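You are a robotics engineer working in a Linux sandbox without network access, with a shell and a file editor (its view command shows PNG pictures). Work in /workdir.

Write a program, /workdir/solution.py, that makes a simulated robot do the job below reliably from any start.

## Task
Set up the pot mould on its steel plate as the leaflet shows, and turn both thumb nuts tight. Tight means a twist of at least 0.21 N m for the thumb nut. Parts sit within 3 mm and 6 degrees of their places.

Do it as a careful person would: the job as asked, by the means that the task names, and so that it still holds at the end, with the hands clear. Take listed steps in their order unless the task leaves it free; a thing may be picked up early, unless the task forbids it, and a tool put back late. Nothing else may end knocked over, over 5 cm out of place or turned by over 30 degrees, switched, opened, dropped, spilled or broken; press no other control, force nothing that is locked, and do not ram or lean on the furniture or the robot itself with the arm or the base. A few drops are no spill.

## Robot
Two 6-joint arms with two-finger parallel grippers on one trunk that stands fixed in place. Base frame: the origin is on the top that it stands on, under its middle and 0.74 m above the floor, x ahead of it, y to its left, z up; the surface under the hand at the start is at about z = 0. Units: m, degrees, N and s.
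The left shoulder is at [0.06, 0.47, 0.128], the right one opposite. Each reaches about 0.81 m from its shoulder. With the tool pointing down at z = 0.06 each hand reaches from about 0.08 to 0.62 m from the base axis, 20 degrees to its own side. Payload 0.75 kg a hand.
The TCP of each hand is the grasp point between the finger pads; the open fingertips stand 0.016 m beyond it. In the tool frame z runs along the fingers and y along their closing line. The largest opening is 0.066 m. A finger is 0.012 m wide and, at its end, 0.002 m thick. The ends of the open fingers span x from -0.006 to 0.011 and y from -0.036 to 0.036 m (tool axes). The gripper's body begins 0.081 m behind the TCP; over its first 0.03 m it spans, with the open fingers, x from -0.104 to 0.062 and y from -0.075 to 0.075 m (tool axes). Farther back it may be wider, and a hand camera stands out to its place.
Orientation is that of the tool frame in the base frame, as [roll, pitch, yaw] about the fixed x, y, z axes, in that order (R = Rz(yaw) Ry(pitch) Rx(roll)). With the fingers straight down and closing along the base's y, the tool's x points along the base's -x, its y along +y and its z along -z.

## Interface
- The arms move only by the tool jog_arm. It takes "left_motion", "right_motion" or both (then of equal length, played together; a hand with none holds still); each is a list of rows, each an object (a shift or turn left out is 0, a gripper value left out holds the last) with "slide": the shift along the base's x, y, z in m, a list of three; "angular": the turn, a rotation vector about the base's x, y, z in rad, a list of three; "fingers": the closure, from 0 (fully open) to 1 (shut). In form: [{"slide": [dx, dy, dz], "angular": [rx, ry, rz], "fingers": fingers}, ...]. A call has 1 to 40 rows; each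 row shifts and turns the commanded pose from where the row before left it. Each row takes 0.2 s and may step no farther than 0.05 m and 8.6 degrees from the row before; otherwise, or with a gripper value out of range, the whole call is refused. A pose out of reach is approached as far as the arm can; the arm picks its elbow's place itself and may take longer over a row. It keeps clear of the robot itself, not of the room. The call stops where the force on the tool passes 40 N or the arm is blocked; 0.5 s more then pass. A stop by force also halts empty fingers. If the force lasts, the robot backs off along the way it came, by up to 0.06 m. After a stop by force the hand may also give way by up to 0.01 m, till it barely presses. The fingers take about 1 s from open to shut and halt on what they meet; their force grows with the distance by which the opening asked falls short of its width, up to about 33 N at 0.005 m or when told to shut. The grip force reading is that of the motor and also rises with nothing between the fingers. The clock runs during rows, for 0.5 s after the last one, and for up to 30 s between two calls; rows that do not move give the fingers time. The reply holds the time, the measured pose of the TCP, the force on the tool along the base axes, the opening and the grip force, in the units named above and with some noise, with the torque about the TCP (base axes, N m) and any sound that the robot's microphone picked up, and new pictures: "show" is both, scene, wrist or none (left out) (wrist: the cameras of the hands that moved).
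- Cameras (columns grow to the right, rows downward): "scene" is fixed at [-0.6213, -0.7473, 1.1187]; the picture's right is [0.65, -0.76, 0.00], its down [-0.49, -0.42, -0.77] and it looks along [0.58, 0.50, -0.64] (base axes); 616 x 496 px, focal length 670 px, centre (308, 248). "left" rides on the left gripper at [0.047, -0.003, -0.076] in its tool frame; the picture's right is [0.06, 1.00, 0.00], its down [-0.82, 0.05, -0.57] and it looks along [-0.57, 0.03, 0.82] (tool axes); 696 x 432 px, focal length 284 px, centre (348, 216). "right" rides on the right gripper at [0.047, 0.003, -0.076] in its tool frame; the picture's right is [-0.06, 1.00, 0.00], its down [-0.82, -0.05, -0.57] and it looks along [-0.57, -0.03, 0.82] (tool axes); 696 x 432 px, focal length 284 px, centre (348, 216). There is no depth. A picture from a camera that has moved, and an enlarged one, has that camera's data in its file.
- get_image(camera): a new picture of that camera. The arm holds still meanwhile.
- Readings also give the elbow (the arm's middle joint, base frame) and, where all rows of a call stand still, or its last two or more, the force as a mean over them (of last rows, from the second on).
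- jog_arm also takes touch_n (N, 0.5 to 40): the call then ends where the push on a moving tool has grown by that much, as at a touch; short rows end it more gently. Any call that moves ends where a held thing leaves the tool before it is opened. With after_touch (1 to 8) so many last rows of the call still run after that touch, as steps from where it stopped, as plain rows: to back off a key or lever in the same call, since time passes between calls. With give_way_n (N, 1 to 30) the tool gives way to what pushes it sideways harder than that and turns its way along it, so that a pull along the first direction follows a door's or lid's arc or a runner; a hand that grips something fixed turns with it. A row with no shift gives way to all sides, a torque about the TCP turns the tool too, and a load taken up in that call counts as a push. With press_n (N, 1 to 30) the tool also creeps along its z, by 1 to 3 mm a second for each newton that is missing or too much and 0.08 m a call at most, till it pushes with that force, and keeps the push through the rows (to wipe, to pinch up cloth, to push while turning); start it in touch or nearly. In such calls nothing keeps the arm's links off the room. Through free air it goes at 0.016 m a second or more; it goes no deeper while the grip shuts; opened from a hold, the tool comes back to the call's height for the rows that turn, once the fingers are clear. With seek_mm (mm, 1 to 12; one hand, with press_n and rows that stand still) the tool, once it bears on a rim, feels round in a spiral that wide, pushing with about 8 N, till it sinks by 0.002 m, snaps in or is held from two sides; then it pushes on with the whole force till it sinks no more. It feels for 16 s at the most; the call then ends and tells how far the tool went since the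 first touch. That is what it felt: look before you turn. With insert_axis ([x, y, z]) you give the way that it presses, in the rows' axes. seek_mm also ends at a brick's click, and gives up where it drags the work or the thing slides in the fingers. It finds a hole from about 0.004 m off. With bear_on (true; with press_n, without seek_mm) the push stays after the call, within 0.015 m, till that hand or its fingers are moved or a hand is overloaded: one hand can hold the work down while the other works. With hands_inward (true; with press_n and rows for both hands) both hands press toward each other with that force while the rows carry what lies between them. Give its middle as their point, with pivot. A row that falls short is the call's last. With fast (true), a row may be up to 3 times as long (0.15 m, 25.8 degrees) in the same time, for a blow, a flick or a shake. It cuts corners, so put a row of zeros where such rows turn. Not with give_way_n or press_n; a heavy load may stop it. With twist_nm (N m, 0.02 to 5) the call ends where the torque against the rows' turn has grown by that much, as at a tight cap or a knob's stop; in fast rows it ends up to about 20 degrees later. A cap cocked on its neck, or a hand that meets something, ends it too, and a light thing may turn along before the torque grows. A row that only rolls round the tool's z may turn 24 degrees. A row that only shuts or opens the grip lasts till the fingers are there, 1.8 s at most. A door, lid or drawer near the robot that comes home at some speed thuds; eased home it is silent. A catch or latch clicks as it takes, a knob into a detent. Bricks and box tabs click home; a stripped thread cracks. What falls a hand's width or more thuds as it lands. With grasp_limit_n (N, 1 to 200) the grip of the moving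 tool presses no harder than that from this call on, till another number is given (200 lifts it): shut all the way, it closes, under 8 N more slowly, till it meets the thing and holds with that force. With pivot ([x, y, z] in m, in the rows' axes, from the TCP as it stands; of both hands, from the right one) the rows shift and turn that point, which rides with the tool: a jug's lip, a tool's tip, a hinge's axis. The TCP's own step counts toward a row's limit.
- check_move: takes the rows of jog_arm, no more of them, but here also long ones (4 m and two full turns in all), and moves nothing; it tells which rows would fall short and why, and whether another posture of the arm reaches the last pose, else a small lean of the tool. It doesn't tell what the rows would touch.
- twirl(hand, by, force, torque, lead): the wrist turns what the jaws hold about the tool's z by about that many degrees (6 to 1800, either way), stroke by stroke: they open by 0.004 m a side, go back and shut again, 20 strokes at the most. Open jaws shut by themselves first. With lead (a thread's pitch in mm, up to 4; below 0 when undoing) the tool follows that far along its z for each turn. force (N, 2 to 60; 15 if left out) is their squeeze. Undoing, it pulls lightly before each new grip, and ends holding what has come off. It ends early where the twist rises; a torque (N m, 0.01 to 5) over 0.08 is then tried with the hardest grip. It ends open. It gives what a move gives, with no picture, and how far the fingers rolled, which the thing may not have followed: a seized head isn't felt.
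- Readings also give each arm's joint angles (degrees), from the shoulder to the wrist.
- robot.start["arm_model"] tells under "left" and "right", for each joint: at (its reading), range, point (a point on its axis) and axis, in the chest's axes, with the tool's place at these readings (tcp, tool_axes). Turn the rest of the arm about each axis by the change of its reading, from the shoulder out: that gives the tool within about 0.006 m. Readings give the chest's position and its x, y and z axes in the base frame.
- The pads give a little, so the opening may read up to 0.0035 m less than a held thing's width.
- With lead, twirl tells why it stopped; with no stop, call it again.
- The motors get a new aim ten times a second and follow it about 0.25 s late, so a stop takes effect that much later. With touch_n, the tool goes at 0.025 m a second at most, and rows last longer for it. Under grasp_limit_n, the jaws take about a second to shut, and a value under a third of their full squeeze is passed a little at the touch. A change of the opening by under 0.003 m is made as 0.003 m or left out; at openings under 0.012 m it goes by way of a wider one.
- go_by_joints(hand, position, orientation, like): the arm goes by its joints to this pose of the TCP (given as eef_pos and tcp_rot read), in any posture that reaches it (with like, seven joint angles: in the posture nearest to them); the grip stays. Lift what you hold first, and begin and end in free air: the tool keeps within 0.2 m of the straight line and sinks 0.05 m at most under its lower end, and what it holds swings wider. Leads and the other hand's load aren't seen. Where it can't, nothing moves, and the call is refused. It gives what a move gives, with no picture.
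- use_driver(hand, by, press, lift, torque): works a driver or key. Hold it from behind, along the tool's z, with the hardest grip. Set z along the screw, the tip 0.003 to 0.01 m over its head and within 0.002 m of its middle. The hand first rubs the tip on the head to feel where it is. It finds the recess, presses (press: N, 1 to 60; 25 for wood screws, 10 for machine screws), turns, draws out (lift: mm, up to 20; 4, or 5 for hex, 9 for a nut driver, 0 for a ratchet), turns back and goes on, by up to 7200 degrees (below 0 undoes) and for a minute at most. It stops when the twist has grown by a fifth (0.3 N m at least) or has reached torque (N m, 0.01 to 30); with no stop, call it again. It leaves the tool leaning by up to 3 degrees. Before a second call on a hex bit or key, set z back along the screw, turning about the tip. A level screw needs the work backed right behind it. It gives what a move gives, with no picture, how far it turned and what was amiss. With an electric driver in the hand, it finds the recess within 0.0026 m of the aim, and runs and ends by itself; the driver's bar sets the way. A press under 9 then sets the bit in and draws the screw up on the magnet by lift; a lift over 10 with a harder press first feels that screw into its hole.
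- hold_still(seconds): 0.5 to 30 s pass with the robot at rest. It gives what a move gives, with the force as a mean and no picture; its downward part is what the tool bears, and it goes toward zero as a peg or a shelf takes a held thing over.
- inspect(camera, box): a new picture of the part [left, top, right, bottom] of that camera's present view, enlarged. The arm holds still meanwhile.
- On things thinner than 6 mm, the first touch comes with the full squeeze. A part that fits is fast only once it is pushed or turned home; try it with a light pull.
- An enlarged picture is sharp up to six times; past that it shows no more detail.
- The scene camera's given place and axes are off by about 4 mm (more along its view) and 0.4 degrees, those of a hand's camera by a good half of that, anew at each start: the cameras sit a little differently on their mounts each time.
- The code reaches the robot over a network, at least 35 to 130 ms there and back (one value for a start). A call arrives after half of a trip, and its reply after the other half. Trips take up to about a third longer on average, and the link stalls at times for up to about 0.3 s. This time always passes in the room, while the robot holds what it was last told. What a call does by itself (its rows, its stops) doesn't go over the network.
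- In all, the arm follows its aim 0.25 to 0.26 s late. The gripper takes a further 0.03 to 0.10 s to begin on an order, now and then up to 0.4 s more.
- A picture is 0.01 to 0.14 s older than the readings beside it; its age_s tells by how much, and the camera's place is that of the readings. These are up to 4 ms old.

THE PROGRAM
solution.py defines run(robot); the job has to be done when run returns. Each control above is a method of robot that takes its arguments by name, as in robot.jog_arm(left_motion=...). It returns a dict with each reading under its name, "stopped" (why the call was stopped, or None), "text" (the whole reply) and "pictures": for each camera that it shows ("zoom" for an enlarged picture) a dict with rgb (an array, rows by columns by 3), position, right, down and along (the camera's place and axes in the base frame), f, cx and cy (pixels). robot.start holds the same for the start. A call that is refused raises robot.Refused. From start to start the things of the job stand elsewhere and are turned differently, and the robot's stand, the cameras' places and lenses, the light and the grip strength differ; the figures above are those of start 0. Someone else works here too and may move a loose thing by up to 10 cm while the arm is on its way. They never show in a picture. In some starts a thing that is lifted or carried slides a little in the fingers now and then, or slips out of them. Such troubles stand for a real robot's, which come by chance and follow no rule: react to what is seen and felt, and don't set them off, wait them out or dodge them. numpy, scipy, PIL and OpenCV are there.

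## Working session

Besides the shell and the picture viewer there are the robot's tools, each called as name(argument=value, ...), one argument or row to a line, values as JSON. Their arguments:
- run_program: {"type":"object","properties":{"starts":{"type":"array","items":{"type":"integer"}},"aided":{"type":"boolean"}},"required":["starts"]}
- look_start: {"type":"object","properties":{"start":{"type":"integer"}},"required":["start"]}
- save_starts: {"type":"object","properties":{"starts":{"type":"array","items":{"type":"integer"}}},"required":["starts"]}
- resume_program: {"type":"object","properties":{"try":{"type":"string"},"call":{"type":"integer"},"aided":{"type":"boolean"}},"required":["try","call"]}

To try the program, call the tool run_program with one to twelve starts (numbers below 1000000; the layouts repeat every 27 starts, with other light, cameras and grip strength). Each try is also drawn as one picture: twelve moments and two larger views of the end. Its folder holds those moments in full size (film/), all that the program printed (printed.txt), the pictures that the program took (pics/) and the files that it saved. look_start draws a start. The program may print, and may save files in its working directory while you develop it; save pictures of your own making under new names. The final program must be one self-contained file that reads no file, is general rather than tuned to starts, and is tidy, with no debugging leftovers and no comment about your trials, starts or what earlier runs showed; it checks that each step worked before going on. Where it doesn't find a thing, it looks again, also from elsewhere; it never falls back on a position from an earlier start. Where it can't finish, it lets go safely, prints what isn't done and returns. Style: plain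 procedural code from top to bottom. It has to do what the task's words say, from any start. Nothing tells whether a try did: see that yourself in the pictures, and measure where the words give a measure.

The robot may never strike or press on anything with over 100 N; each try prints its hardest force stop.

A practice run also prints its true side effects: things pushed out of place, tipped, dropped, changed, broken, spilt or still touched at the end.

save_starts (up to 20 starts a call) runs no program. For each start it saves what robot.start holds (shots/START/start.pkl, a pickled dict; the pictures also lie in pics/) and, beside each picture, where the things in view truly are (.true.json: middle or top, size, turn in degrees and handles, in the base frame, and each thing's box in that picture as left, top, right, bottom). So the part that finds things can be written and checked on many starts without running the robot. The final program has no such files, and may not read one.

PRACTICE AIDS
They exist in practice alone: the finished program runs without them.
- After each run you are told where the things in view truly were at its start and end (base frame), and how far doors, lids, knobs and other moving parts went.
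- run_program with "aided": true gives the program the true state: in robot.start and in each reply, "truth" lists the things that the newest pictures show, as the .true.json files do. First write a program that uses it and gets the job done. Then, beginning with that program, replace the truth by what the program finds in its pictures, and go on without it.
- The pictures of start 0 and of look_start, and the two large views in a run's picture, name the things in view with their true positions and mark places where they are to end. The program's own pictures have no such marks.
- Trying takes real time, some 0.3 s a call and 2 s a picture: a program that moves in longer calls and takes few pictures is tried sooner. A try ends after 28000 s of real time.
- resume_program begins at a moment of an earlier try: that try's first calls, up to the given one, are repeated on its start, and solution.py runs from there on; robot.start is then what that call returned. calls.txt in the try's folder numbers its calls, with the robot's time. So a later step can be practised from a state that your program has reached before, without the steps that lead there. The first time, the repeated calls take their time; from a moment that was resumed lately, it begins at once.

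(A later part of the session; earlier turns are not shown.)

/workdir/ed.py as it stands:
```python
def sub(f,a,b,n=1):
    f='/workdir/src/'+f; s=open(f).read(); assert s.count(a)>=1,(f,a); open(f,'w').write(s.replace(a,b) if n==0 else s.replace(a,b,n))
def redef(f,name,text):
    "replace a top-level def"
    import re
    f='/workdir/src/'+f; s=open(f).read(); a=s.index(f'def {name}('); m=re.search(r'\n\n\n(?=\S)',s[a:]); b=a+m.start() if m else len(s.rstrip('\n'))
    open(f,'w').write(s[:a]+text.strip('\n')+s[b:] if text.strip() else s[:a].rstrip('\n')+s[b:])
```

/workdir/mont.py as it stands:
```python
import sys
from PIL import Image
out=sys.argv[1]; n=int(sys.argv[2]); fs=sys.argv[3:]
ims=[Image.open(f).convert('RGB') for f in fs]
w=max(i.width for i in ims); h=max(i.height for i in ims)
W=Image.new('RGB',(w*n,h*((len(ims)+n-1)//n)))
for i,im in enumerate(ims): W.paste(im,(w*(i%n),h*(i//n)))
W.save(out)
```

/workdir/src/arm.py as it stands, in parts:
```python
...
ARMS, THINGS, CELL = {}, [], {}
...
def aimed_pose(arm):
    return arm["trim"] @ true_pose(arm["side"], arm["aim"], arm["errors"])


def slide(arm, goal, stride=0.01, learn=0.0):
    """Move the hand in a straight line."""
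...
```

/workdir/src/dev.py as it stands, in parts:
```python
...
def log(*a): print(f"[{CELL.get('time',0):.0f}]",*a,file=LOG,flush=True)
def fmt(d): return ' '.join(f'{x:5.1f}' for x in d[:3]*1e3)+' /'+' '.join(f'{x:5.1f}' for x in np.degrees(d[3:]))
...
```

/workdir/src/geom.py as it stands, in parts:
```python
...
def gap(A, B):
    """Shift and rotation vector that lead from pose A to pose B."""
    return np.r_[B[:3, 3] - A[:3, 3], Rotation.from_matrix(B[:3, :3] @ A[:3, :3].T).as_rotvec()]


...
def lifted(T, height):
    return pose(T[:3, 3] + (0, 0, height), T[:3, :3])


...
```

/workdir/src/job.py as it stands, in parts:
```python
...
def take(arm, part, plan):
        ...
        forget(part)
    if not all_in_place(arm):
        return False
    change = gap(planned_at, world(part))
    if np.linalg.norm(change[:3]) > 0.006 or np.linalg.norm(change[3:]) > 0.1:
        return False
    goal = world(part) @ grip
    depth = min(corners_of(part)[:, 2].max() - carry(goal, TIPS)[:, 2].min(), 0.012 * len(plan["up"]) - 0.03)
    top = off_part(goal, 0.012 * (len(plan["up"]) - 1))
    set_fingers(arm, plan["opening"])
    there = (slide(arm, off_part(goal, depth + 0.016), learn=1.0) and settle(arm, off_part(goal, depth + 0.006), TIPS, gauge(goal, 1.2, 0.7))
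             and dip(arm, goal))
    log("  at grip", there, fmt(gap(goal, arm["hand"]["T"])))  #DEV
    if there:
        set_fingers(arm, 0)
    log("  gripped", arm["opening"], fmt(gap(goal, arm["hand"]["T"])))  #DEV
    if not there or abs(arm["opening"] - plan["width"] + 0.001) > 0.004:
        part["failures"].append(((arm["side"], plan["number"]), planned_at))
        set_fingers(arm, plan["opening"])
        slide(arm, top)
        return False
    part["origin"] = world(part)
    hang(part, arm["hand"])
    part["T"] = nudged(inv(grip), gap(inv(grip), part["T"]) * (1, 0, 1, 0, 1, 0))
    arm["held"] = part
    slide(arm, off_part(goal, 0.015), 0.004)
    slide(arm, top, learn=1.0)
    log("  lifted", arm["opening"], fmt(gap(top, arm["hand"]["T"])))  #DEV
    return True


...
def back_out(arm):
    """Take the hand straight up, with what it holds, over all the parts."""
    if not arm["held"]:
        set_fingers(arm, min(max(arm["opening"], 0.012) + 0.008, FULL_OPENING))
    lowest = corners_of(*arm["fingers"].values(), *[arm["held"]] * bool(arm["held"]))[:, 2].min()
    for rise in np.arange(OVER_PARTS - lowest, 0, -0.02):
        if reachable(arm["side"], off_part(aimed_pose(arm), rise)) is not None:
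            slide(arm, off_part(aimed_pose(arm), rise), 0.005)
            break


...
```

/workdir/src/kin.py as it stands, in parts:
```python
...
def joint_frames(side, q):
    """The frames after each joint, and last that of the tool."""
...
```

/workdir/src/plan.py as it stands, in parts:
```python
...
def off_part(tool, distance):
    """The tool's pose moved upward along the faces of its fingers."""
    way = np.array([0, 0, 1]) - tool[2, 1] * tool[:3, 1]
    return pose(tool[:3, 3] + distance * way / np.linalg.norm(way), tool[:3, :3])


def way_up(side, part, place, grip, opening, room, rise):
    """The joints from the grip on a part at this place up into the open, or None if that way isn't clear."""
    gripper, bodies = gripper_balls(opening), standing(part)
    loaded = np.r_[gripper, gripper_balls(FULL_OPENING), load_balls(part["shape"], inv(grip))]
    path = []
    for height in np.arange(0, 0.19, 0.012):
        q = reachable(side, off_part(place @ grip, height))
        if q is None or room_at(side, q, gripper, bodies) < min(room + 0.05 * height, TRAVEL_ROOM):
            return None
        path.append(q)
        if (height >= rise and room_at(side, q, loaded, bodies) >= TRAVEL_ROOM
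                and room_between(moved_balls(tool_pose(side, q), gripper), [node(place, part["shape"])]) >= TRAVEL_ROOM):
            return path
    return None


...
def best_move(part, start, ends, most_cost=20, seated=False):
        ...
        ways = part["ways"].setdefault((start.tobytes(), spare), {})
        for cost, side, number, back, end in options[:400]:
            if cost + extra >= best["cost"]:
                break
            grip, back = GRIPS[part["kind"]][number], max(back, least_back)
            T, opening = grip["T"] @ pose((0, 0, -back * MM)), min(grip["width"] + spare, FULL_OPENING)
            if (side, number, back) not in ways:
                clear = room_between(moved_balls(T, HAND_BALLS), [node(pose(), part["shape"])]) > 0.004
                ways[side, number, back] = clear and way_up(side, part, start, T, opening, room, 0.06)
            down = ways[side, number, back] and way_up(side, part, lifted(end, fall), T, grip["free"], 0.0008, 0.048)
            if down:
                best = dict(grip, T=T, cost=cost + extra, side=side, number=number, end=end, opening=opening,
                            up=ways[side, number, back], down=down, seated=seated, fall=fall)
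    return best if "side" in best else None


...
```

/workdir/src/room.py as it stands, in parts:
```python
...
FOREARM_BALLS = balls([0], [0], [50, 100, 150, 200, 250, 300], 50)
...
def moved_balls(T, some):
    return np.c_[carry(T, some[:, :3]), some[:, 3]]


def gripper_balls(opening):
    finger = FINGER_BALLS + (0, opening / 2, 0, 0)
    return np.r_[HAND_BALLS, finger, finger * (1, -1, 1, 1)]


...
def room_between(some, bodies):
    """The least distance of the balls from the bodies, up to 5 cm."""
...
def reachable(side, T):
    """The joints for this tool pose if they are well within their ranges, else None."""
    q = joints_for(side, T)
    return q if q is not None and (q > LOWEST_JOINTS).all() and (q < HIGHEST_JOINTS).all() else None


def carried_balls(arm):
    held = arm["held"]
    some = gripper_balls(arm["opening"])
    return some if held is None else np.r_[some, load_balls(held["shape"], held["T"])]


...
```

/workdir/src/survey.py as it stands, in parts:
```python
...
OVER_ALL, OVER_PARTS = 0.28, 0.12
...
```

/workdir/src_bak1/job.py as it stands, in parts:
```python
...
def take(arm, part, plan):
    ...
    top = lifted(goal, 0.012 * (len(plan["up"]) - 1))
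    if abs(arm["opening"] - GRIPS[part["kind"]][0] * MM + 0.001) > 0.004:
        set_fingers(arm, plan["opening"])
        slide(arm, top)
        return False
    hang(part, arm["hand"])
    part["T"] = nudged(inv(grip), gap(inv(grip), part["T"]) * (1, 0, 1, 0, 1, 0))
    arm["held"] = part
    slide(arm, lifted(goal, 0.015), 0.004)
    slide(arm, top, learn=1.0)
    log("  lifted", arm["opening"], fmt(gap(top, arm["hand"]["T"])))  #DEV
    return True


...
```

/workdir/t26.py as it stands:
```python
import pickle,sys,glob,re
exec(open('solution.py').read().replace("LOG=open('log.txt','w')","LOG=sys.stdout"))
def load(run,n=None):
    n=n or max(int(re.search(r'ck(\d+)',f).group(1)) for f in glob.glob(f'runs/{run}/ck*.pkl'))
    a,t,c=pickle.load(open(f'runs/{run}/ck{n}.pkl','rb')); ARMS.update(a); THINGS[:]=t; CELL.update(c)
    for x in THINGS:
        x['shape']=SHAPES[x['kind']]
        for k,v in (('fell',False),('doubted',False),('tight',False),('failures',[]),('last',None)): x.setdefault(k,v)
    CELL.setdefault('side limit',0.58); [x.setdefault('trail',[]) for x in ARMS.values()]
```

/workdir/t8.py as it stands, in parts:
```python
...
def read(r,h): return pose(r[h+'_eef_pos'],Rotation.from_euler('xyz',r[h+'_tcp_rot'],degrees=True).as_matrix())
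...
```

```bash
cd /workdir; cat > sum.sh <<'E'
#!/bin/bash
# sum.sh run : setbacks and oddities of all starts of a run
for d in runs/0$1_start*; do echo "== $d $(tail -1 $d/log.txt)"; grep -E "SETBACK|!!|MOVED|RESULT [a-z ]*(False|True False)|changed" $d/log.txt | grep -vE "torque grew|held thing left" | sed -E 's/k[0-9]+ //g; s/ +/ /g' | cut -c1-${W:-130} | head -${N:-10}; done
E
chmod +x sum.sh; ./sum.sh 44; grep -h "    hand \[" runs/044*/log.txt | wc -l
```

```text
== runs/044_start104 [2488] END real 1756 cpu 352
[548] changed -1.6 -1.7 6.6 / 8.3 -2.7 -0.1 True
[555] SETBACK the collar has slipped out of the fingers
[661] SETBACK the collar has slipped out of the fingers
[772] SETBACK the collar has slipped out of the fingers
[979] SETBACK the collar has slipped out of the fingers
== runs/044_start105 [2000] END real 1571 cpu 332
[296] SETBACK a long wall has fallen over
[335] RESULT long wall True False -2.2 -3.6 0.0 / -0.0 0.0 1.3 
== runs/044_start106 [1560] END real 1242 cpu 224
== runs/044_start107 [1802] END real 1360 cpu 257
== runs/044_start110 [1990] END real 1488 cpu 287
== runs/044_start90 [3025] END real 1995 cpu 446
[476] changed -0.1 -0.9 3.3 / 5.4 -0.1 -0.3 True
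[509] SETBACK the collar has slipped out of the fingers
[617] SETBACK the collar has slipped out of the fingers
[728] SETBACK the collar has slipped out of the fingers
[832] SETBACK the collar has slipped out of the fingers
[938] SETBACK the collar has slipped out of the fingers
[1040] SETBACK a long wall has fallen over
[1101] RESULT collar False False 1.0 -3.6 0.9 / -0.5 0.9 1.2 
== runs/044_start91 [2251] END real 1654 cpu 344
[211] SETBACK the long wall has slipped out of the fingers
== runs/044_start92 [1810] END real 1372 cpu 259
[471] changed 0.1 -2.0 9.9 / -2.6 0.1 0.0 True
[480] changed 0.1 -1.9 9.7 / -2.8 0.1 0.1 True
[596] changed -4.1 0.0 6.1 / -0.2 -7.6 0.2 True
[600] changed -4.0 0.0 6.0 / -0.2 -7.6 0.1 True
622
```

```bash
cd /workdir && cat > between.sh <<'E'
#!/bin/bash
# between.sh run start t0 t1
awk -v a=$3 -v b=$4 '{t=$0; sub(/^(k[0-9]+ )*\[/,"",t); t=t+0; if(t>=a&&t<=b) print}' runs/0$1_start$2/log.txt | grep -vE "guess|likely|  try |route|hand \[" | sed -E 's/ +/ /g' | cut -c1-${W:-150}
E
chmod +x between.sh; ./between.sh 44 90 440 1110 | grep -vE "settle|CK|SURVEY" | head -80
```

```text
[440] work end wall 0.7 1.0 0.2 / 0.9 -0.2 -0.1 hand -0.0 -0.1 -0.1 / 0.0 -0.1 0.1 [0.69 0.84] [0.97 0.99 0.83 0.84 0.77] [275. 421. 218. 210. 408. 78
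k79 k80 [440] RESULT end wall True True 0.7 1.0 0.2 / 0.9 -0.2 -0.1 
[440] PLAN collar right seated tilt 0 cost 0.2 grip [83. 0. 12.] [ 0.361 -0.274 0. ] [ 0.298 -0.004 0.04 ] [-0. -0. 1.]
[450] look collar -2.6 -0.3 -0.0 / 0.0 0.1 0.1 hand -0.0 0.0 0.5 / -0.1 -0.3 0.0 0.97 425.0
[466] at grip True -0.9 0.4 0.6 / 0.0 -0.0 -0.1
[467] gripped 0.0075 -1.1 0.2 0.2 / -0.1 0.0 -0.1
[471] lifted 0.0075 -0.1 1.9 -1.8 / 0.1 0.1 0.1
[476] work collar 0.7 -1.5 10.8 / 5.4 0.0 -0.3 hand -0.3 -0.2 -0.3 / 0.0 -0.2 -0.1 [0.37 0.86] [0.95 0.99 0.79 0.71 0.82 0.75] [1003. 384. 381. 165. 2
k82 k83 [476] changed -0.1 -0.9 3.3 / 5.4 -0.1 -0.3 True
[508] !! right 14 ['stopped in row 13 (right hand): the held thing left the tool; the commanded pose is now the measured one'] [55.6, 17.6, 0.0, 90.2,
[509] DROP collar [ 0.298 -0.004 0.08 ]
[578] close 298.7 2.6 51.5 /-11.9 -11.7 -89.8 0.87 2188.0
[578] CLOSE collar 0.87 [299. 4. 57.] [ 0.26 -0. 0.97] 
[578] PLAN collar right seated tilt 10 cost 4.0 grip [83. -1. 17.] [0.299 0.003 0.051] [ 0.298 -0.004 0.04 ] [-0. -0. 1.]
[595] look collar 0.1 -0.1 0.1 / 0.0 0.3 0.1 hand -0.0 -0.0 -0.1 / -0.0 -0.0 0.0 0.99 292.0
[608] at grip True -0.8 -0.3 0.2 / 0.1 0.1 0.4
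[609] gripped 0.0075 -0.6 -0.6 0.4 / 0.1 0.1 0.2
[614] lifted 0.0084 -0.2 2.5 -3.2 / 0.0 0.5 0.1
[616] !! right 15 ['stopped in row 4 (right hand): the held thing left the tool; the commanded pose is now the measured one'] [65.1, 30.2, 0.0, 53.2, 
[617] DROP collar [0.327 0.039 0.164]
[684] close 297.7 3.2 51.4 /-11.9 12.0 89.0 0.89 2272.0
[684] CLOSE collar 0.89 [298. 5. 57.] [-0.26 0. 0.96] 
[684] PLAN collar right seated tilt 10 cost 4.0 grip [-83. 1. 17.] [0.298 0.003 0.051] [ 0.298 -0.004 0.04 ] [0. 0. 1.]
[700] look collar -0.2 0.2 0.1 / -0.0 0.3 0.1 hand 0.0 -0.0 -0.1 / 0.1 -0.0 0.0 1.0 298.0
[720] at grip True -0.7 0.5 1.3 / -0.0 -0.0 0.4
[721] gripped 0.0075 -0.4 0.3 0.5 / 0.2 0.1 0.1
[726] !! right 11 ['stopped in row 11 (right hand): the held thing left the tool; the commanded pose is now the measured one'] [66.0, 34.9, 0.0, 47.1,
[728] DROP collar [0.299 0.03 0.143]
[796] close 298.2 8.7 50.7 /-12.4 12.5 88.5 0.89 2359.0
[796] CLOSE collar 0.89 [298. 10. 56.] [-0.27 -0. 0.96] 
[796] PLAN collar left seated tilt 0 cost 1.6 grip [-83. 0. 12.] [0.298 0.009 0.051] [ 0.298 -0.004 0.04 ] [-0. -0. 1.]
[812] look collar -0.3 0.5 0.2 / -0.1 -0.4 -0.0 hand 0.0 -0.1 -0.2 / 0.1 0.0 -0.0 0.93 332.0
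[822] at grip True 0.3 0.8 0.2 / -0.3 -0.1 -0.1
[823] gripped 0.0075 -1.1 0.0 -1.6 / -0.3 -0.0 -0.1
[828] lifted 0.0108 1.7 -3.1 -12.5 / 0.5 0.5 -0.2
[830] !! left 31 ['stopped in row 5 (left hand): the held thing left the tool; the commanded pose is now the measured one'] [60.4, 30.7, 0.0, 57.7, 0.
[832] DROP collar [0.287 0.064 0.138]
[898] close 298.4 9.1 50.2 /-12.4 12.6 88.9 0.89 2265.0
[898] CLOSE collar 0.89 [298. 11. 56.] [-0.27 0. 0.96] 
[898] PLAN collar left seated tilt 0 cost 1.7 grip [-83. 0. 12.] [0.298 0.009 0.05 ] [ 0.298 -0.004 0.04 ] [-0. -0. 1.]
[912] look collar -1.0 0.3 0.7 / -0.1 -0.0 0.2 hand 0.1 -0.2 -0.5 / 0.2 -0.0 -0.0 0.96 354.0
[928] at grip True 0.2 0.4 3.0 / -0.2 -0.2 0.1
[930] gripped 0.0075 -0.1 0.1 1.1 / 0.0 -0.1 0.1
[935] lifted 0.0093 1.2 -5.6 -11.6 / 0.6 0.5 -0.2
[937] !! left 31 ['stopped in row 7 (left hand): the held thing left the tool; the commanded pose is now the measured one'] [61.3, 31.0, 0.0, 53.4, 7.
[938] DROP collar [0.35 0.023 0.156]
[1003] close 384.2 19.3 53.2 /-82.9 -135.3 36.4 0.8 3276.0
[1003] CLOSE collar 0.78 [381. 18. 48.] [ 0.02 -0.51 -0.86] 
[1003] PLAN collar left seated tilt 0 cost 2.0 grip [ 83. -15. 12.] [0.379 0.017 0.044] [ 0.298 -0.004 0.04 ] [0. 0. 1.]
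[1017] look collar -0.6 -0.5 0.3 / -0.5 -0.2 0.1 hand 0.1 0.0 -0.0 / 0.0 -0.1 0.0 0.95 262.0
[1030] at grip True -1.9 2.5 -0.5 / 0.1 0.0 -0.2
[1032] gripped 0.0075 -1.8 2.6 -1.0 / 0.3 -0.0 -0.3
[1036] lifted 0.0075 1.1 1.0 -10.5 / 0.8 0.6 -0.0
[1040] work collar 0.9 0.0 0.4 / 0.7 0.3 -0.2 hand 0.3 -0.1 -0.6 / -0.0 0.4 -0.0 [0.91 0.91] [0.87 0.81 0.47 0.79 0.87 0.22] [972. 510. 335. 157. 358.
[1045] work collar -0.1 -0.0 0.1 / 0.1 0.0 0.1 hand -0.0 0.1 0.0 / -0.1 -0.0 0.1 [0.92 0.92] [0.86 0.83 0.51 0.78 0.86 0.21] [961. 504. 337. 156. 347.
k111 k112 [1045] PLAN set down collar [ 0.087 -0.151 0.044] [0.01 0.51 0.86]
[1057] work collar 0.4 0.3 -0.3 / -0.7 -0.3 -0.3 hand 0.2 0.1 0.2 / 0.3 0.2 -0.3 [0.9 0.9] [] [1018.] []
[1080] work collar 0.2 -0.1 0.4 / 0.1 -0.2 -0.1 hand -0.1 -1.0 0.1 / 0.1 -0.1 0.0 [0.82 0.8 ] [] [990.] []
k115 k116 [1080] line up -1.4 0.3 -0.1 / 0.3 -0.2 -0.1 miss 1.55
[1086] work collar 0.0 -0.0 0.2 / 0.1 -0.0 -0.0 hand 0.0 -0.2 0.1 / 0.1 -0.1 0.1 [0.82 0.82] [] [988.] []
k117 k118 [1086] line up -0.1 -0.8 -1.7 / 0.1 0.0 0.3 miss 0.57
[1090] lower -0.4 lag -1.8 -0.1 -0.3 -0.0 / -0.1 0.0 0.2 [0.3, -3.4, 5.3]
[1091] lower -4.9 lag -1.3 -0.1 -0.4 1.5 / -0.3 -0.0 -0.1 [-1.2, 2.0, 5.2]
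[1092] work collar -0.3 -0.0 -1.1 / -0.9 1.2 0.3 hand 0.0 0.1 -0.0 / -0.1 0.0 0.1 [0.83 0.81] [] [1084.] []
k119 k120 [1092] held at -0.6 -0.9 -1.5 / -1.0 1.4 -0.6
[1101] work collar 2.6 3.0 -1.1 / 0.1 -0.5 1.3 hand 0.5 0.2 -0.3 / 0.2 0.0 0.1 [0.18 0.13] [] [1028.] []
k121 k122 [1101] RESULT collar False False 1.0 -3.6 0.9 / -0.5 0.9 1.2 
```

```bash
cd /workdir && for d in runs/04[34]_start*; do echo "== $d"; awk '/PLAN collar/{on=1;n=0} /RESULT collar|DROP collar/{if(on)print; on=0} on&&/work collar|lifted|gripped|dip|held at/{print}' $d/log.txt | sed -E 's/k[0-9]+ //g; s/ +/ /g; s/ hand .*//; s/work collar/w/; s/(lifted|gripped) ([0-9.]+) .*/\1 \2/; s/dip collar \[[^]]*\]/dip/' | head -11 | tr '\n' '|' | cut -c1-420; echo; done
```

```text
== runs/043_start101
[588] gripped 0.0075|[592] lifted 0.0075|[595] w -0.4 0.2 2.9 / -0.9 -0.3 0.1|[613] w -0.2 -0.0 0.3 / -0.1 0.1 0.0|[617] w 0.0 -0.0 0.3 / 0.1 0.3 0.0|[617] dip 0.2 -0.3 29.1 / -0.4 -0.0 0.0|[622] w 0.0 0.0 -0.0 / -0.1 -0.2 0.1|[622] dip 0.5 -0.3 24.7 / -0.4 -0.1 -0.0|[632] w -0.7 -0.8 -0.0 / -0.0 0.0 -0.1|[632] RESULT collar True True 0.7 0.8 -0.0 / 0.0 -0.0 -0.1 |

== runs/043_start102
[629] gripped 0.0077|[633] lifted 0.0077|[638] w -1.2 -0.6 3.8 / 2.3 -0.5 0.1|[655] w -0.1 -0.1 0.5 / 0.2 0.4 0.0|[660] w -0.5 -0.1 0.2 / -0.0 0.2 0.2|[660] dip 0.1 0.2 28.9 / 0.0 -0.2 -0.2|[670] w 0.7 -0.6 0.0 / -0.0 0.0 0.1|[670] RESULT collar True True 0.6 0.7 -0.0 / -0.0 -0.0 0.1 |

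== runs/043_start83
[499] gripped 0.0076|[503] lifted 0.0076|[508] w -0.3 -0.1 1.8 / -0.6 -0.1 0.1|[523] w -0.0 -0.0 0.5 / -0.2 0.1 0.0|[527] w -0.6 0.0 0.2 / 0.0 0.3 -0.1|[527] dip 0.3 -0.8 27.0 / 0.3 -0.3 0.2|[536] w -0.0 -0.5 -0.0 / -0.0 0.0 -0.3|[536] RESULT collar True True -0.1 0.5 -0.0 / 0.0 -0.0 -0.3 |

== runs/043_start87
[592] gripped 0.0075|[596] lifted 0.0075|[602] w -0.0 -0.0 0.6 / 0.6 -0.5 -0.0|[615] w -0.3 -0.0 0.8 / 0.3 0.2 0.0|[619] w 0.4 0.0 -0.1 / -0.1 -0.0 0.1|[619] dip -0.1 -0.7 27.8 / -0.2 -0.3 0.1|[628] w 0.5 -0.4 -0.0 / -0.0 -0.0 0.1|[628] RESULT collar True True 0.4 0.5 -0.0 / 0.0 0.0 0.1 |

== runs/043_start88
[556] gripped 0.0076|[560] lifted 0.0076|[565] w -0.1 -0.2 2.0 / 1.7 -0.7 0.0|[585] w 0.1 -0.1 0.7 / 0.3 0.1 -0.1|[598] w 0.1 -0.0 0.2 / 0.1 0.1 -0.1|[603] w -0.1 0.0 0.2 / -0.1 0.1 0.0|[603] dip 0.2 -0.4 27.2 / -0.3 0.1 0.2|[612] w 0.2 -0.3 0.0 / -0.0 0.0 0.2|[612] RESULT collar True True 0.3 0.2 0.0 / -0.0 -0.0 0.2 |

== runs/043_start89
[471] gripped 0.0075|[475] lifted 0.0075|[480] w 1.3 -0.2 0.3 / 1.1 -0.7 -0.1|[487] w 0.1 -0.1 0.5 / 0.1 -0.0 -0.0|[492] w -0.0 -0.0 0.3 / 0.1 0.0 0.0|[492] dip 0.6 -1.0 27.3 / 0.1 -0.5 0.0|[500] w 0.1 -0.4 0.0 / -0.0 -0.0 0.0|[500] RESULT collar True True 0.4 0.1 0.0 / 0.0 -0.0 0.0 |

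== runs/043_start95
[682] gripped 0.0075|[686] lifted 0.0112|[688] DROP collar [ 0.581 -0.295 0.055]|[782] gripped 0.0075|[788] DROP collar [ 0.584 -0.302 0.053]|[885] gripped 0.0075|[889] lifted 0.0075|[894] w -0.1 -0.2 0.0 / 0.2 0.1 -0.2|[914] w 1.4 0.1 -0.2 / 0.5 -0.3 -0.3|[924] w -0.2 -0.0 0.0 / 0.0 -0.0 -0.0|[930] w 0.2 -0.0 -0.1 / -0.0 0.3 0.1|

== runs/043_start97
[497] gripped 0.0076|[501] lifted 0.0076|[506] w -0.3 -0.0 2.0 / -0.6 -0.2 -0.1|[524] w 0.2 0.0 0.5 / -0.4 -0.1 -0.1|[529] w 0.1 -0.0 0.1 / -0.1 0.3 0.0|[529] dip -0.1 -0.3 29.8 / -0.4 0.7 0.0|[533] w 0.0 0.0 0.1 / 0.0 -0.1 0.0|[533] dip 0.6 -0.6 25.5 / -0.4 0.6 0.0|[543] w -0.3 -1.1 0.0 / 0.0 0.0 0.1|[543] RESULT collar True True 1.1 -0.3 -0.0 / -0.0 0.0 0.1 |

== runs/044_start104
[523] gripped 0.0075|[527] lifted 0.0075|[533] w 0.3 -0.2 1.6 / 1.4 -0.4 -0.2|[548] w -0.1 -2.4 18.0 / 7.4 -0.2 0.1|[555] DROP collar [ 0.318 -0.008 0.091]|[653] gripped 0.0075|[658] lifted 0.008|[661] DROP collar [0.322 0.022 0.137]|[764] gripped 0.0075|[768] lifted 0.0082|[772] DROP collar [0.324 0.024 0.14 ]|

== runs/044_start105
[820] gripped 0.0073|[824] lifted 0.0073|[829] w 0.9 -0.0 -0.5 / 0.5 -1.0 -0.1|[845] w -0.1 -0.0 0.2 / 0.2 0.1 0.1|[851] w -0.0 0.0 0.2 / 0.0 0.2 0.0|[851] dip 0.4 0.1 27.2 / -0.2 -0.3 -0.0|[860] w -0.5 -0.6 -0.0 / -0.0 -0.0 0.1|[860] RESULT collar True True 0.6 -0.5 -0.0 / 0.0 -0.0 0.1 |

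== runs/044_start106
[418] gripped 0.0075|[422] lifted 0.0075|[427] w 1.4 -0.1 -0.5 / 0.7 -1.2 0.2|[436] w 0.0 -0.1 0.9 / 0.1 0.0 0.0|[442] w 0.1 0.0 0.2 / 0.1 0.0 -0.1|[442] dip -0.1 -0.1 27.3 / -0.2 -0.4 0.0|[452] w 0.1 -0.2 0.0 / 0.0 -0.0 -0.3|[452] RESULT collar True True 0.2 0.1 0.0 / 0.0 0.0 -0.3 |

== runs/044_start107
[519] gripped 0.0|[575] gripped 0.0077|[579] lifted 0.0077|[584] w -0.8 -0.3 2.6 / 1.8 -0.2 -0.2|[593] w 0.1 -0.0 0.7 / 0.1 -0.3 0.1|[598] w -0.1 0.1 -0.6 / -0.2 0.0 0.1|[598] dip 0.6 -0.9 27.8 / 0.1 0.3 0.2|[608] w 0.0 -0.2 -0.0 / -0.0 0.0 0.4|[608] RESULT collar True True 0.2 0.0 -0.0 / -0.0 -0.0 0.4 |

== runs/044_start110
[629] gripped 0.0075|[633] lifted 0.0075|[638] w -0.4 0.1 1.5 / -0.6 0.1 0.1|[658] w -0.3 0.1 0.6 / -0.4 0.2 -0.0|[672] w -0.1 0.0 0.2 / -0.1 -0.1 0.0|[678] w 0.1 -0.1 -0.6 / 0.5 0.1 0.0|[678] dip 0.5 -0.1 31.2 / -0.3 0.6 0.2|[684] w -0.1 -0.0 -0.2 / 0.3 0.2 -0.0|[684] dip 0.4 -0.4 27.3 / -0.4 0.8 0.2|[694] w -0.2 -0.5 -0.0 / -0.0 0.0 -0.0|[694] RESULT collar True True 0.1 0.6 -0.0 / 0.0 0.0 -0.0 |

== runs/044_start90
[467] gripped 0.0075|[471] lifted 0.0075|[476] w 0.7 -1.5 10.8 / 5.4 0.0 -0.3|[509] DROP collar [ 0.298 -0.004 0.08 ]|[609] gripped 0.0075|[614] lifted 0.0084|[617] DROP collar [0.327 0.039 0.164]|[721] gripped 0.0075|[728] DROP collar [0.299 0.03 0.143]|[823] gripped 0.0075|[828] lifted 0.0108|

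== runs/044_start91
[930] gripped 0.0074|[934] lifted 0.0074|[939] w 0.7 -0.4 0.3 / 1.2 -0.7 -0.2|[948] w 0.3 -0.1 0.3 / 0.1 -0.1 -0.1|[954] w 0.1 0.0 0.1 / 0.0 0.0 -0.0|[954] dip -0.2 0.2 27.7 / 0.1 0.1 -0.0|[965] w 0.3 -0.2 -0.0 / 0.0 -0.0 0.2|[965] RESULT collar True True -0.2 -0.3 0.0 / -0.0 -0.0 0.2 |

== runs/044_start92
[639] gripped 0.0076|[643] lifted 0.0076|[649] w -0.4 -0.1 5.0 / 1.7 -0.2 0.2|[659] w 0.2 0.0 0.4 / -0.1 -0.0 -0.1|[665] w 0.0 -0.0 0.2 / 0.0 0.2 0.1|[665] dip 0.2 -0.1 28.3 / 0.3 -0.1 0.0|[675] w -0.3 -0.2 0.0 / 0.0 -0.0 -0.0|[675] RESULT collar True True -0.2 0.3 -0.0 / -0.0 -0.0 -0.0 |
```

```bash
cd /workdir && python3 - <<'E'
from ed import *
sub('plan.py','''def way_up(side, part, place, grip, opening, room, rise):''','''def way_up(side, part, place, grip, opening, room, rise, upward=off_part):''')
sub('plan.py','''        q = reachable(side, off_part(place @ grip, height))''','''        q = reachable(side, upward(place @ grip, height))''')
sub('plan.py','''                ways[side, number, back] = clear and way_up(side, part, start, T, opening, room, 0.06)
''','''                up = clear and way_up(side, part, start, T, opening, room, 0.06)
                lift = up and way_up(side, part, start, T, grip["width"], room, 0.06, lifted)
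                ways[side, number, back] = lift and {"up": up, "lift": 0.012 * (len(lift) - 1)}
''')
sub('plan.py','''                            up=ways[side, number, back], down=down, seated=seated, fall=fall)''','''                            down=down, seated=seated, fall=fall, **ways[side, number, back])''')
sub('job.py','''    top = off_part(goal, 0.012 * (len(plan["up"]) - 1))
''','')
sub('job.py','''        slide(arm, top)
''','''        slide(arm, off_part(goal, 0.012 * (len(plan["up"]) - 1)))
''')
sub('job.py','''    slide(arm, off_part(goal, 0.015), 0.004)
    slide(arm, top, learn=1.0)
    log("  lifted", arm["opening"], fmt(gap(top, arm["hand"]["T"])))  #DEV''','''    slide(arm, lifted(goal, 0.015), 0.004)
    slide(arm, lifted(goal, plan["lift"]), learn=1.0)
    log("  lifted", arm["opening"], fmt(gap(lifted(goal, plan["lift"]), arm["hand"]["T"])))  #DEV''')
sub('job.py','''    for rise in np.arange(OVER_PARTS - lowest, 0, -0.02):
        if reachable(arm["side"], off_part(aimed_pose(arm), rise)) is not None:
            slide(arm, off_part(aimed_pose(arm), rise), 0.005)
            break''','''    for rise in np.arange(OVER_PARTS - lowest, 0, -0.02):
        goal = (lifted if arm["held"] else off_part)(aimed_pose(arm), rise)
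        if reachable(arm["side"], goal) is not None:
            slide(arm, goal, 0.005)
            break''')
E
./between.sh 44 105 170 340 | grep -vE "settle|SURVEY" | head -50; grep -E "CK" runs/044_start90/log.txt | awk -F'[][]' '$2>500 && $2<700' | tr '\n' ' '; sed -n 1,27p src/shapes.py
```

```text
[173] look long wall 1.1 1.4 0.1 / 0.1 -0.3 0.0 hand 0.0 0.0 -0.8 / -0.3 0.7 -0.0 0.84 485.0
[184] at grip True -0.7 1.2 0.3 / 0.4 -0.2 -0.1
[186] gripped 0.0113 -1.6 0.5 -0.2 / 0.2 -0.2 -0.6
[190] lifted 0.0113 0.9 -1.4 -2.1 / 0.0 -0.2 0.0
[194] work long wall 0.9 -0.0 -0.6 / -0.1 -0.3 -0.3 hand -0.6 -0.4 -0.6 / 0.1 -0.1 0.1 [0.72 0.71] [0.93 0.78] [1109. 865. 254.] []
[211] work long wall -0.1 0.0 0.2 / 0.0 0.1 0.1 hand -0.2 -0.2 -0.1 / -0.1 -0.0 -0.0 [0.78 0.78] [0.88 0.95] [1119. 856. 166.] []
k28 k29 [211] line up 0.4 0.6 2.1 / 0.3 -0.1 -0.0 miss 1.29
[216] work long wall -0.1 0.0 0.1 / 0.0 -0.0 0.0 hand 0.0 0.1 0.4 / -0.0 0.0 -0.0 [0.77 0.77] [0.87 0.94] [1118. 841. 233.] []
k30 k31 [216] line up -0.1 0.4 -0.6 / 0.2 -0.1 -0.0 miss 0.77
[218] work long wall -0.1 0.0 0.1 / 0.0 -0.0 0.0 hand 0.2 0.2 -0.0 / 0.1 0.0 -0.0 [0.71 0.71] [0.85 0.89] [1118. 839. 220.] []
k32 k33 [218] dip long wall [1.9 1.9 0.8 0.8] 0.6 1.4 4.6 / 0.3 -0.5 -0.2
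[221] work long wall -0.5 0.1 0.0 / 0.1 -0.8 0.5 hand -0.0 -0.3 -0.3 / -0.1 0.0 0.0 [0.73 0.73] [0.85 0.92] [1105. 842. 219.] []
k34 k35 [221] dip long wall [4.3 4.3 1.2 1.1] 0.4 2.7 3.3 / 0.4 -1.4 -0.8
[225] work long wall -0.1 -0.0 -0.1 / 0.0 -0.3 0.1 hand -0.1 0.1 0.0 / 0.0 -0.1 0.1 [0.75 0.75] [0.9 0.98] [1119. 858. 160.] []
[234] work long wall -0.0 -0.0 0.2 / -0.0 0.1 -0.1 hand -0.2 0.1 -0.2 / -0.0 0.0 -0.1 [0.77 0.77] [0.82 0.94] [1130. 854. 248.] []
k38 k39 [234] line up -0.4 -0.4 -0.2 / -0.0 -0.0 0.0 miss 0.88
[237] work long wall -0.2 -0.0 -0.1 / -0.0 -0.0 -0.0 hand -0.0 0.0 0.2 / 0.0 0.1 0.1 [0.78 0.78] [0.82 0.88] [1033. 840. 275.] []
k40 k41 [237] dip long wall [3.5 3.5 3.4 3.4] -0.6 0.0 2.5 / -0.2 -0.0 -0.0
[239] lower -3.2 lag 1.2 0.3 0.5 3.3 / 0.1 0.3 -0.0 [-2.5, 5.2, 4.9]
[240] lower -7.7 lag 1.7 0.9 -0.2 7.9 / -0.2 0.1 -0.1 [6.4, -9.2, 14.5]
[241] work long wall 0.2 0.0 -0.1 / -0.0 0.3 -0.2 hand 0.1 -0.2 -0.0 / -0.0 0.1 -0.0 [0.76 0.76] [0.82 0.87] [1028. 844. 257.] []
k42 k43 [241] held at 0.4 0.9 0.2 / -0.1 0.1 0.0
[241] inward 0.9
[244] work long wall 0.0 -0.0 -0.0 / -0.0 0.1 -0.1 hand -0.1 0.1 0.0 / -0.0 -0.0 0.0 [0.77 0.77] [0.84 0.89] [1029. 842. 259.] []
k44 k45 [244] inward 0.6
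[246] work long wall -0.0 -0.0 -0.0 / -0.0 0.0 -0.0 hand 0.0 0.0 0.1 / -0.0 0.0 -0.1 [0.76 0.76] [0.83 0.89] [1025. 841. 263.] []
k46 k47 [246] inward 0.3
[249] work long wall 0.0 0.0 -0.0 / -0.0 -0.0 -0.0 hand 0.1 0.1 0.0 / -0.1 -0.1 -0.1 [0.78 0.78] [0.8 0.89] [1028. 831. 260.] []
k48 k49 [249] inward -0.3
[257] work long wall -0.2 -0.2 0.0 / 0.0 -0.0 0.1 hand 0.8 -0.0 0.1 / -0.0 0.1 -0.0 [0.7 0.72] [0.8 0.91] [1108. 966. 314.] []
k50 k51 [257] RESULT long wall True True 0.2 -0.2 0.0 / 0.0 0.0 0.1 
[257] CK 138
[257] CK 138
[257] PLAN long wall left seated tilt 36 cost 4.9 grip [50. 0. 50.] [0.117 0.326 0. ] [ 0.439 -0.022 0.01 ] [0. 0. 1.]
[270] look long wall -0.6 2.6 0.1 / -0.1 -0.1 -0.1 hand 0.1 -0.0 -1.4 / 0.2 0.2 -0.0 0.87 543.0
[281] at grip True 0.1 0.9 -0.4 / 0.0 0.2 0.0
[282] gripped 0.0113 0.4 1.3 -0.6 / 0.1 0.2 -0.0
[286] lifted 0.0113 0.4 -0.4 -1.2 / -0.5 0.1 0.2
[296] work long wall 1.1 0.1 -0.3 / -0.1 0.9 0.2 hand -1.7 -7.3 3.6 / -0.6 0.3 0.8 [0.39 0.43] [0.8 0.47 0.21] [950. 587. 367. 712.] [' 0.0 -0.0 -0.0 
k53 k54 [296] SETBACK a long wall has fallen over
[296] CK 153
[304] work long wall 0.8 0.2 -1.6 / -0.2 1.3 0.2 hand 1.2 6.7 -4.9 / 0.4 -0.3 -0.9 [0.65 0.7 ] [0.89 0.67 0.17] [690. 604. 234. 526.] []
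k55 k56 [304] PLAN set down long wall [0.088 0.001 0. ] [-0. 0. 1.]
[314] work long wall 0.8 0.1 1.7 / -0.0 0.2 0.1 hand 0.3 0.6 -0.0 / 0.1 0.6 -0.3 [0.83 0.83] [] [1252.] []
[324] work long wall -0.4 0.0 0.3 / -0.0 -0.1 0.0 hand 0.3 -0.2 0.3 / -0.1 -0.1 0.1 [0.84 0.84] [] [1392.] []
k59 k60 [324] line up -0.4 0.3 1.5 / -0.1 0.4 -0.1 miss 0.22
[326] lower -0.6 lag 1.2 0.2 0.6 1.1 / -0.4 0.1 0.0 [1.1, -3.4, 5.1]
[327] lower -5.1 lag 1.1 0.4 -1.5 5.3 / -1.0 0.1 0.1 [0.6, -1.8, 11.7]
[328] work long wall -1.3 -0.1 0.3 / 0.1 -1.1 -0.1 hand 0.5 -0.2 0.1 / 0.1 0.1 0.3 [0.81 0.81] [] [1395.] []
k61 k62 [328] held at -1.6 -3.7 0.2 / -0.3 0.0 1.2
[509] SETBACK the collar has slipped out of the fingers [509] CK 261 [514] CK 264 k84 k85 k86 k87 [578] CK 293 [617] SETBACK the collar has slipped out of the fingers [617] CK 307 [620] CK 309 k89 k90 k91 k92 [684] CK 338 # ---------------------------------------------------------------- the parts and the hands
# A part's origin is the middle of its foot; x runs along it. A long wall's grooves face +y.

def plate_shape():
    solids = [block(-130, 130, -80, 80, 0, 10), block(-130, -79, -80, 80, 10, 16), block(79, 130, -80, 80, 10, 16),
              block(-79, 79, 53, 80, 10, 16), block(-79, 79, -80, -53, 10, 16)]
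    rods, rings = [], []
    for s in (-1, 1):
        rods += [(40 * s, 4, 10, 18), (108 * s, 8, 16, 72), (108 * s, 3.9, 72, 101)]
        rings += [(40 * s, 4, 10), (40 * s, 2, 22), (108 * s, 8, 16), (108 * s, 8, 72), (108 * s, 3, 102)]
    return make_shape(solids, rods, rings, painted=slice(5))


def long_wall_shape():
    solids = chamfered(-78, 78, -6, 2, 0, 62, 2.0) + [block(-50, 50, -10, -6, 23, 29)]
    for x0, x1 in ((-78, -71.5), (-60.6, 60.6), (71.5, 78)):
        solids += chamfered(x0, x1, 0, 6, 0, 62, 1.0)
    return make_shape(solids)


def collar_shape():
    return make_shape([block(-86.6, 86.6, 52.7, 60.6, 0, 12), block(-86.6, 86.6, -60.6, -52.7, 0, 12),
                       block(78.7, 86.6, -52.7, 52.7, 0, 12), block(-86.6, -78.7, -52.7, 52.7, 0, 12),
                       block(-12, 12, 60.6, 84.6, 0, 12), block(-12, 12, -84.6, -60.6, 0, 12)])


def on_board(x, up):
```

```bash
cd /workdir && grep -B3 "^\[296\]   work" runs/044_start105/log.txt | cut -c1-200; grep -B2 "^\[304\]   work" runs/044_start105/log.txt | cut -c1-200; rm -f v/a.png; python3 mont.py v/a.png 2 runs/044_start105/k05[3-6]*
```

```text
[286]    route left [array([-115.,  -15.,  137.,   23.,   87.,   32.]), array([-64.,   5.,  91., -23.,  83., -73.]), array([ -40.,   30.,   72.,  -32.,   58., -118.])]
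[296]     hand [(np.float64(0.28), ' -0.4   0.1  -1.8 /  0.0  -0.4  -0.3'), (np.float64(0.37), '  0.6  -6.8   3.7 / -1.1   1.3   0.6')] 589.0
[296]     hand [(np.float64(0.54), '  0.3  -0.4  -0.6 /  0.1  -0.0   0.1'), (np.float64(0.5), '  0.3  -0.4  -0.6 /  0.1  -0.0   0.1')] 1106.0
[296]   work long wall   1.1   0.1  -0.3 / -0.1   0.9   0.2 hand  -1.7  -7.3   3.6 / -0.6   0.3   0.8 [0.39 0.43] [0.8  0.47 0.21] [950. 587. 367. 712.] ['  0.0  -0.0  -0.0 / -0.0   0.0   0.6']
[304]     hand [(np.float64(0.25), ' -2.7  -0.2   2.5 /  0.3  -0.9  -0.3'), (np.float64(0.5), '  2.1   6.5  -4.8 /  0.5  -0.0  -1.0')] 552.0
[304]     hand [(np.float64(0.6), '  0.1  -0.2  -0.2 /  0.1  -0.0   0.0'), (np.float64(0.56), '  0.1  -0.2  -0.2 /  0.1  -0.0   0.0')] 824.0
[304]   work long wall   0.8   0.2  -1.6 / -0.2   1.3   0.2 hand   1.2   6.7  -4.9 /  0.4  -0.3  -0.9 [0.65 0.7 ] [0.89 0.67 0.17] [690. 604. 234. 526.] []
```

View /workdir/v/a.png

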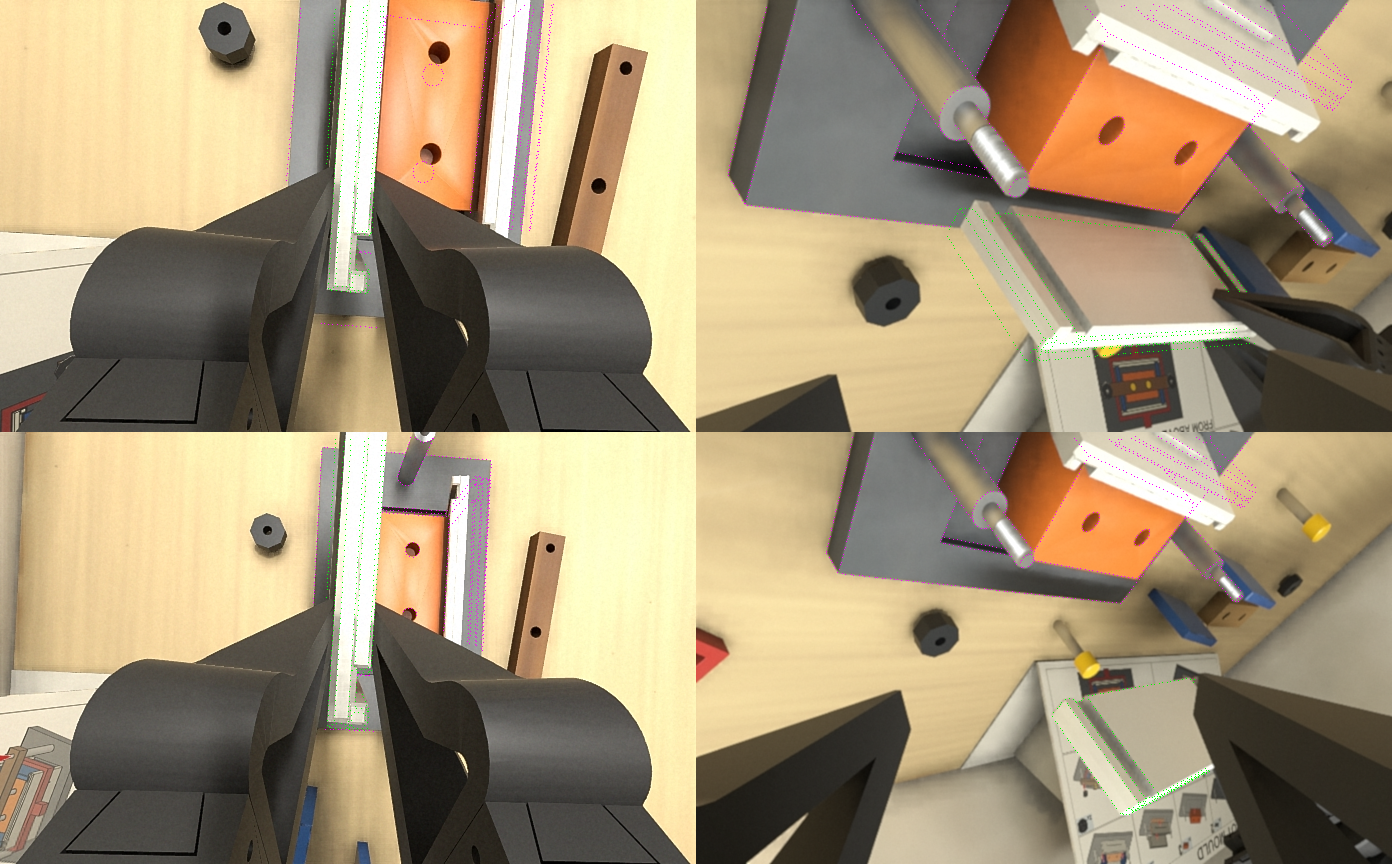

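```bash
cd /workdir && rm -f v/a.png; python3 mont.py v/a.png 2 runs/044_start105/k05[0-2]*; grep -E "route|CK|PLAN" runs/044_start105/log.txt | awk -F'[][]' '$2>=250 && $2<300' | cut -c1-260; sed -n 136,156p runs/044_start105/calls.txt | tr '\n' ';'; ls runs/044_start105/film
```

```text
[257] CK 138
[257] CK 138
[257] PLAN long wall left seated tilt 36 cost 4.9 grip [50.  0. 50.] [0.117 0.326 0.   ] [ 0.439 -0.022  0.01 ] [0. 0. 1.]
[257]    route right [array([ 92., -12., 118., -49.,  58.,  85.]), array([ 57., -12., 130.,  -2.,  53.,  11.]), array([ 26.,  -9., 119.,  48.,  44., -33.])]
[265]    route left [array([-58.,  42.,  44.,  -5.,  86.,  31.]), array([-88.,  11.,  94.,  15., 101.,  36.]), array([-115.,  -14.,  136.,   22.,   87.,   33.])]
[286]    route left [array([-115.,  -15.,  137.,   23.,   87.,   32.]), array([-64.,   5.,  91., -23.,  83., -73.]), array([ -40.,   30.,   72.,  -32.,   58., -118.])]
k53 k54 [296] SETBACK a long wall has fallen over
[296] CK 153
136 257.1 s jog_arm;137 257.2 s get_image;138 257.3 s inspect;139 264.8 s jog_arm;140 270.3 s jog_arm;141 270.4 s inspect;142 272.5 s get_image;143 274.9 s jog_arm;144 276.3 s jog_arm;145 278.7 s jog_arm;146 280.9 s jog_arm;147 282.4 s jog_arm;148 284.4 s jog_arm;149 286.4 s jog_arm;150 295.7 s jog_arm;151 296.5 s jog_arm;152 296.5 s get_image;153 296.6 s inspect;154 302.5 s jog_arm;155 303.7 s jog_arm;156 303.8 s get_image;00_0s.png
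01_53s.png
02_122s.png
03_190s.png
04_303s.png
05_492s.png
06_716s.png
07_888s.png
08_1097s.png
09_1366s.png
10_1691s.png
11_2000s.png
```

View /workdir/v/a.png

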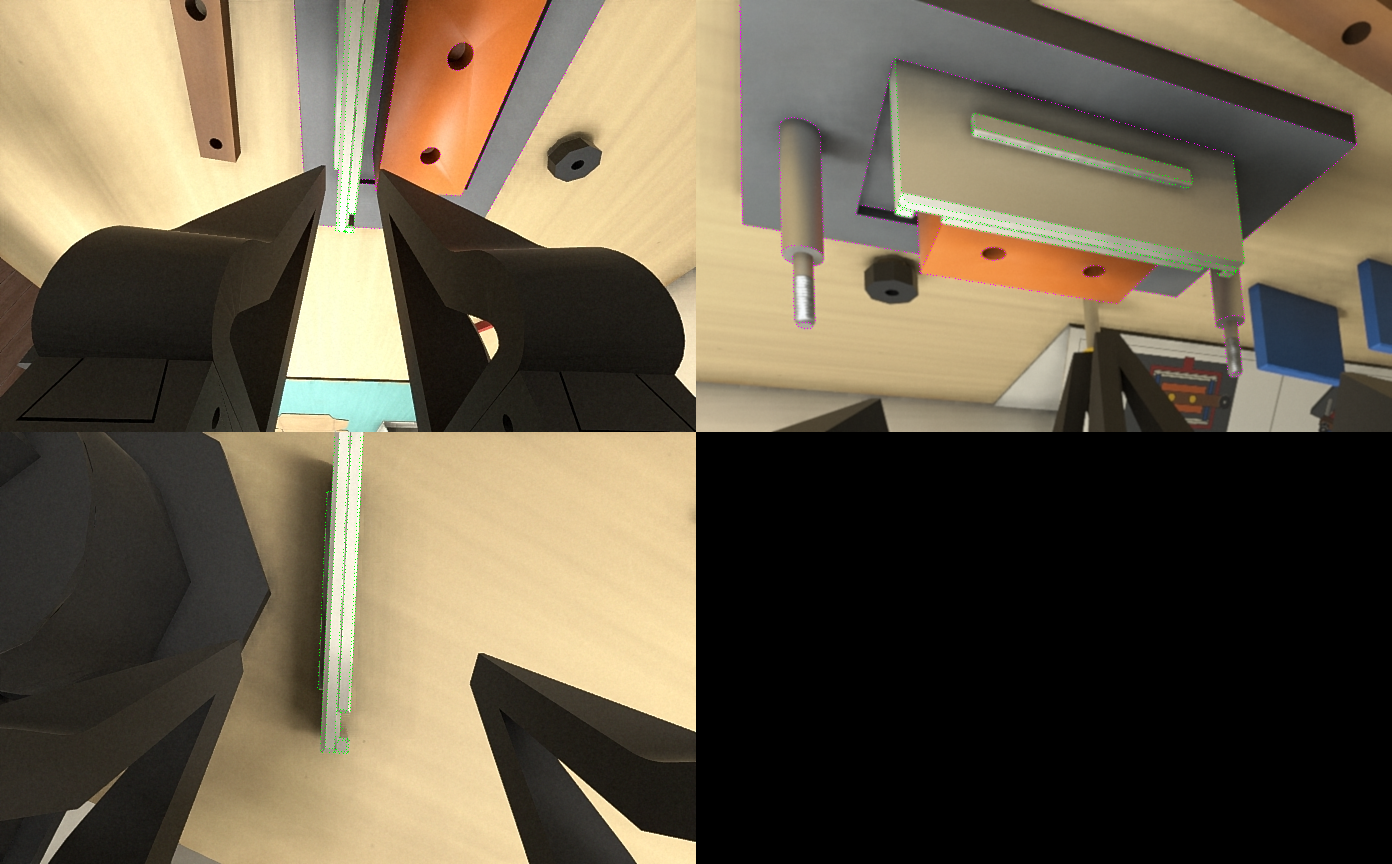

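```bash
cd /workdir && cat > t47.py <<'E'
exec(open('t26.py').read())
load('044_start105',138); CELL['floor']=0
wall=[t for t in THINGS if t['kind']=='long wall' and t['parent'] is CELL['plate']][0]
def trace(side,stops,some):
    stops=np.radians(stops)
    for a,b in zip(stops,stops[1:]):
        out=[]
        for s in np.linspace(0,1,16):
            q=a+(b-a)*s; F=joint_frames(side,q); tool=moved_balls(F[6],some)
            out.append(round(room_between(np.r_[tool,moved_balls(F[2],FOREARM_BALLS)],[wall])*1e3))
        print(side,out)
R,L=ARMS['right'],ARMS['left']
print(R['opening'],L['opening'],np.degrees(R['errors'][:6]).round(1),np.degrees(L['errors'][:6]).round(1),np.degrees(R['bias']).round(1),np.degrees(L['bias']).round(1))
trace('right',[[92,-12,118,-49,58,85],[57,-12,130,-2,53,11],[26,-9,119,48,44,-33]],gripper_balls(R['opening']))
trace('left',[[-58,42,44,-5,86,31],[-88,11,94,15,101,36],[-115,-14,136,22,87,33]],gripper_balls(0.066))
load('044_start105',153); L=ARMS['left']; wall=[t for t in THINGS if t['kind']=='long wall' and t['parent'] is CELL['plate']][0]
trace('left',[[-115,-15,137,23,87,32],[-64,5,91,-23,83,-73],[-40,30,72,-32,58,-118]],carried_balls(L))
print(np.degrees(L['bias']).round(1))
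E
python3 t47.py
```

```text
0.0656 0.0192 [-0.1 -0.3  0.2  1.3 -2.3 -3.5] [ 0.7 -0.2 -0.  -0.9 -0.   4.9] [-0.2  0.5 -0.5 -0.   0.3  0.6] [-0.5 -1.1 -0.3  1.3 -0.6 -0.5]
right [50, 50, 50, 50, 50, 50, 50, 50, 50, 50, 50, 50, 50, 50, 50, 50]
right [50, 50, 50, 50, 50, 50, 50, 50, 50, 50, 50, 50, 50, 50, 50, 50]
left [46, 46, 48, 49, 50, 50, 50, 50, 50, 50, 50, 50, 50, 50, 50, 50]
left [50, 50, 50, 50, 50, 50, 50, 50, 50, 50, 50, 50, 50, 50, 50, 50]
left [50, 50, 50, 50, 50, 50, 50, 50, 50, 50, 50, 50, 50, 50, 50, 50]
left [50, 50, 50, 50, 50, 50, 50, 50, 46, 39, 32, 25, 20, 17, 44, 50]
[ 0.3  0.  -0.9 -1.1 -0.4  0.9]
```

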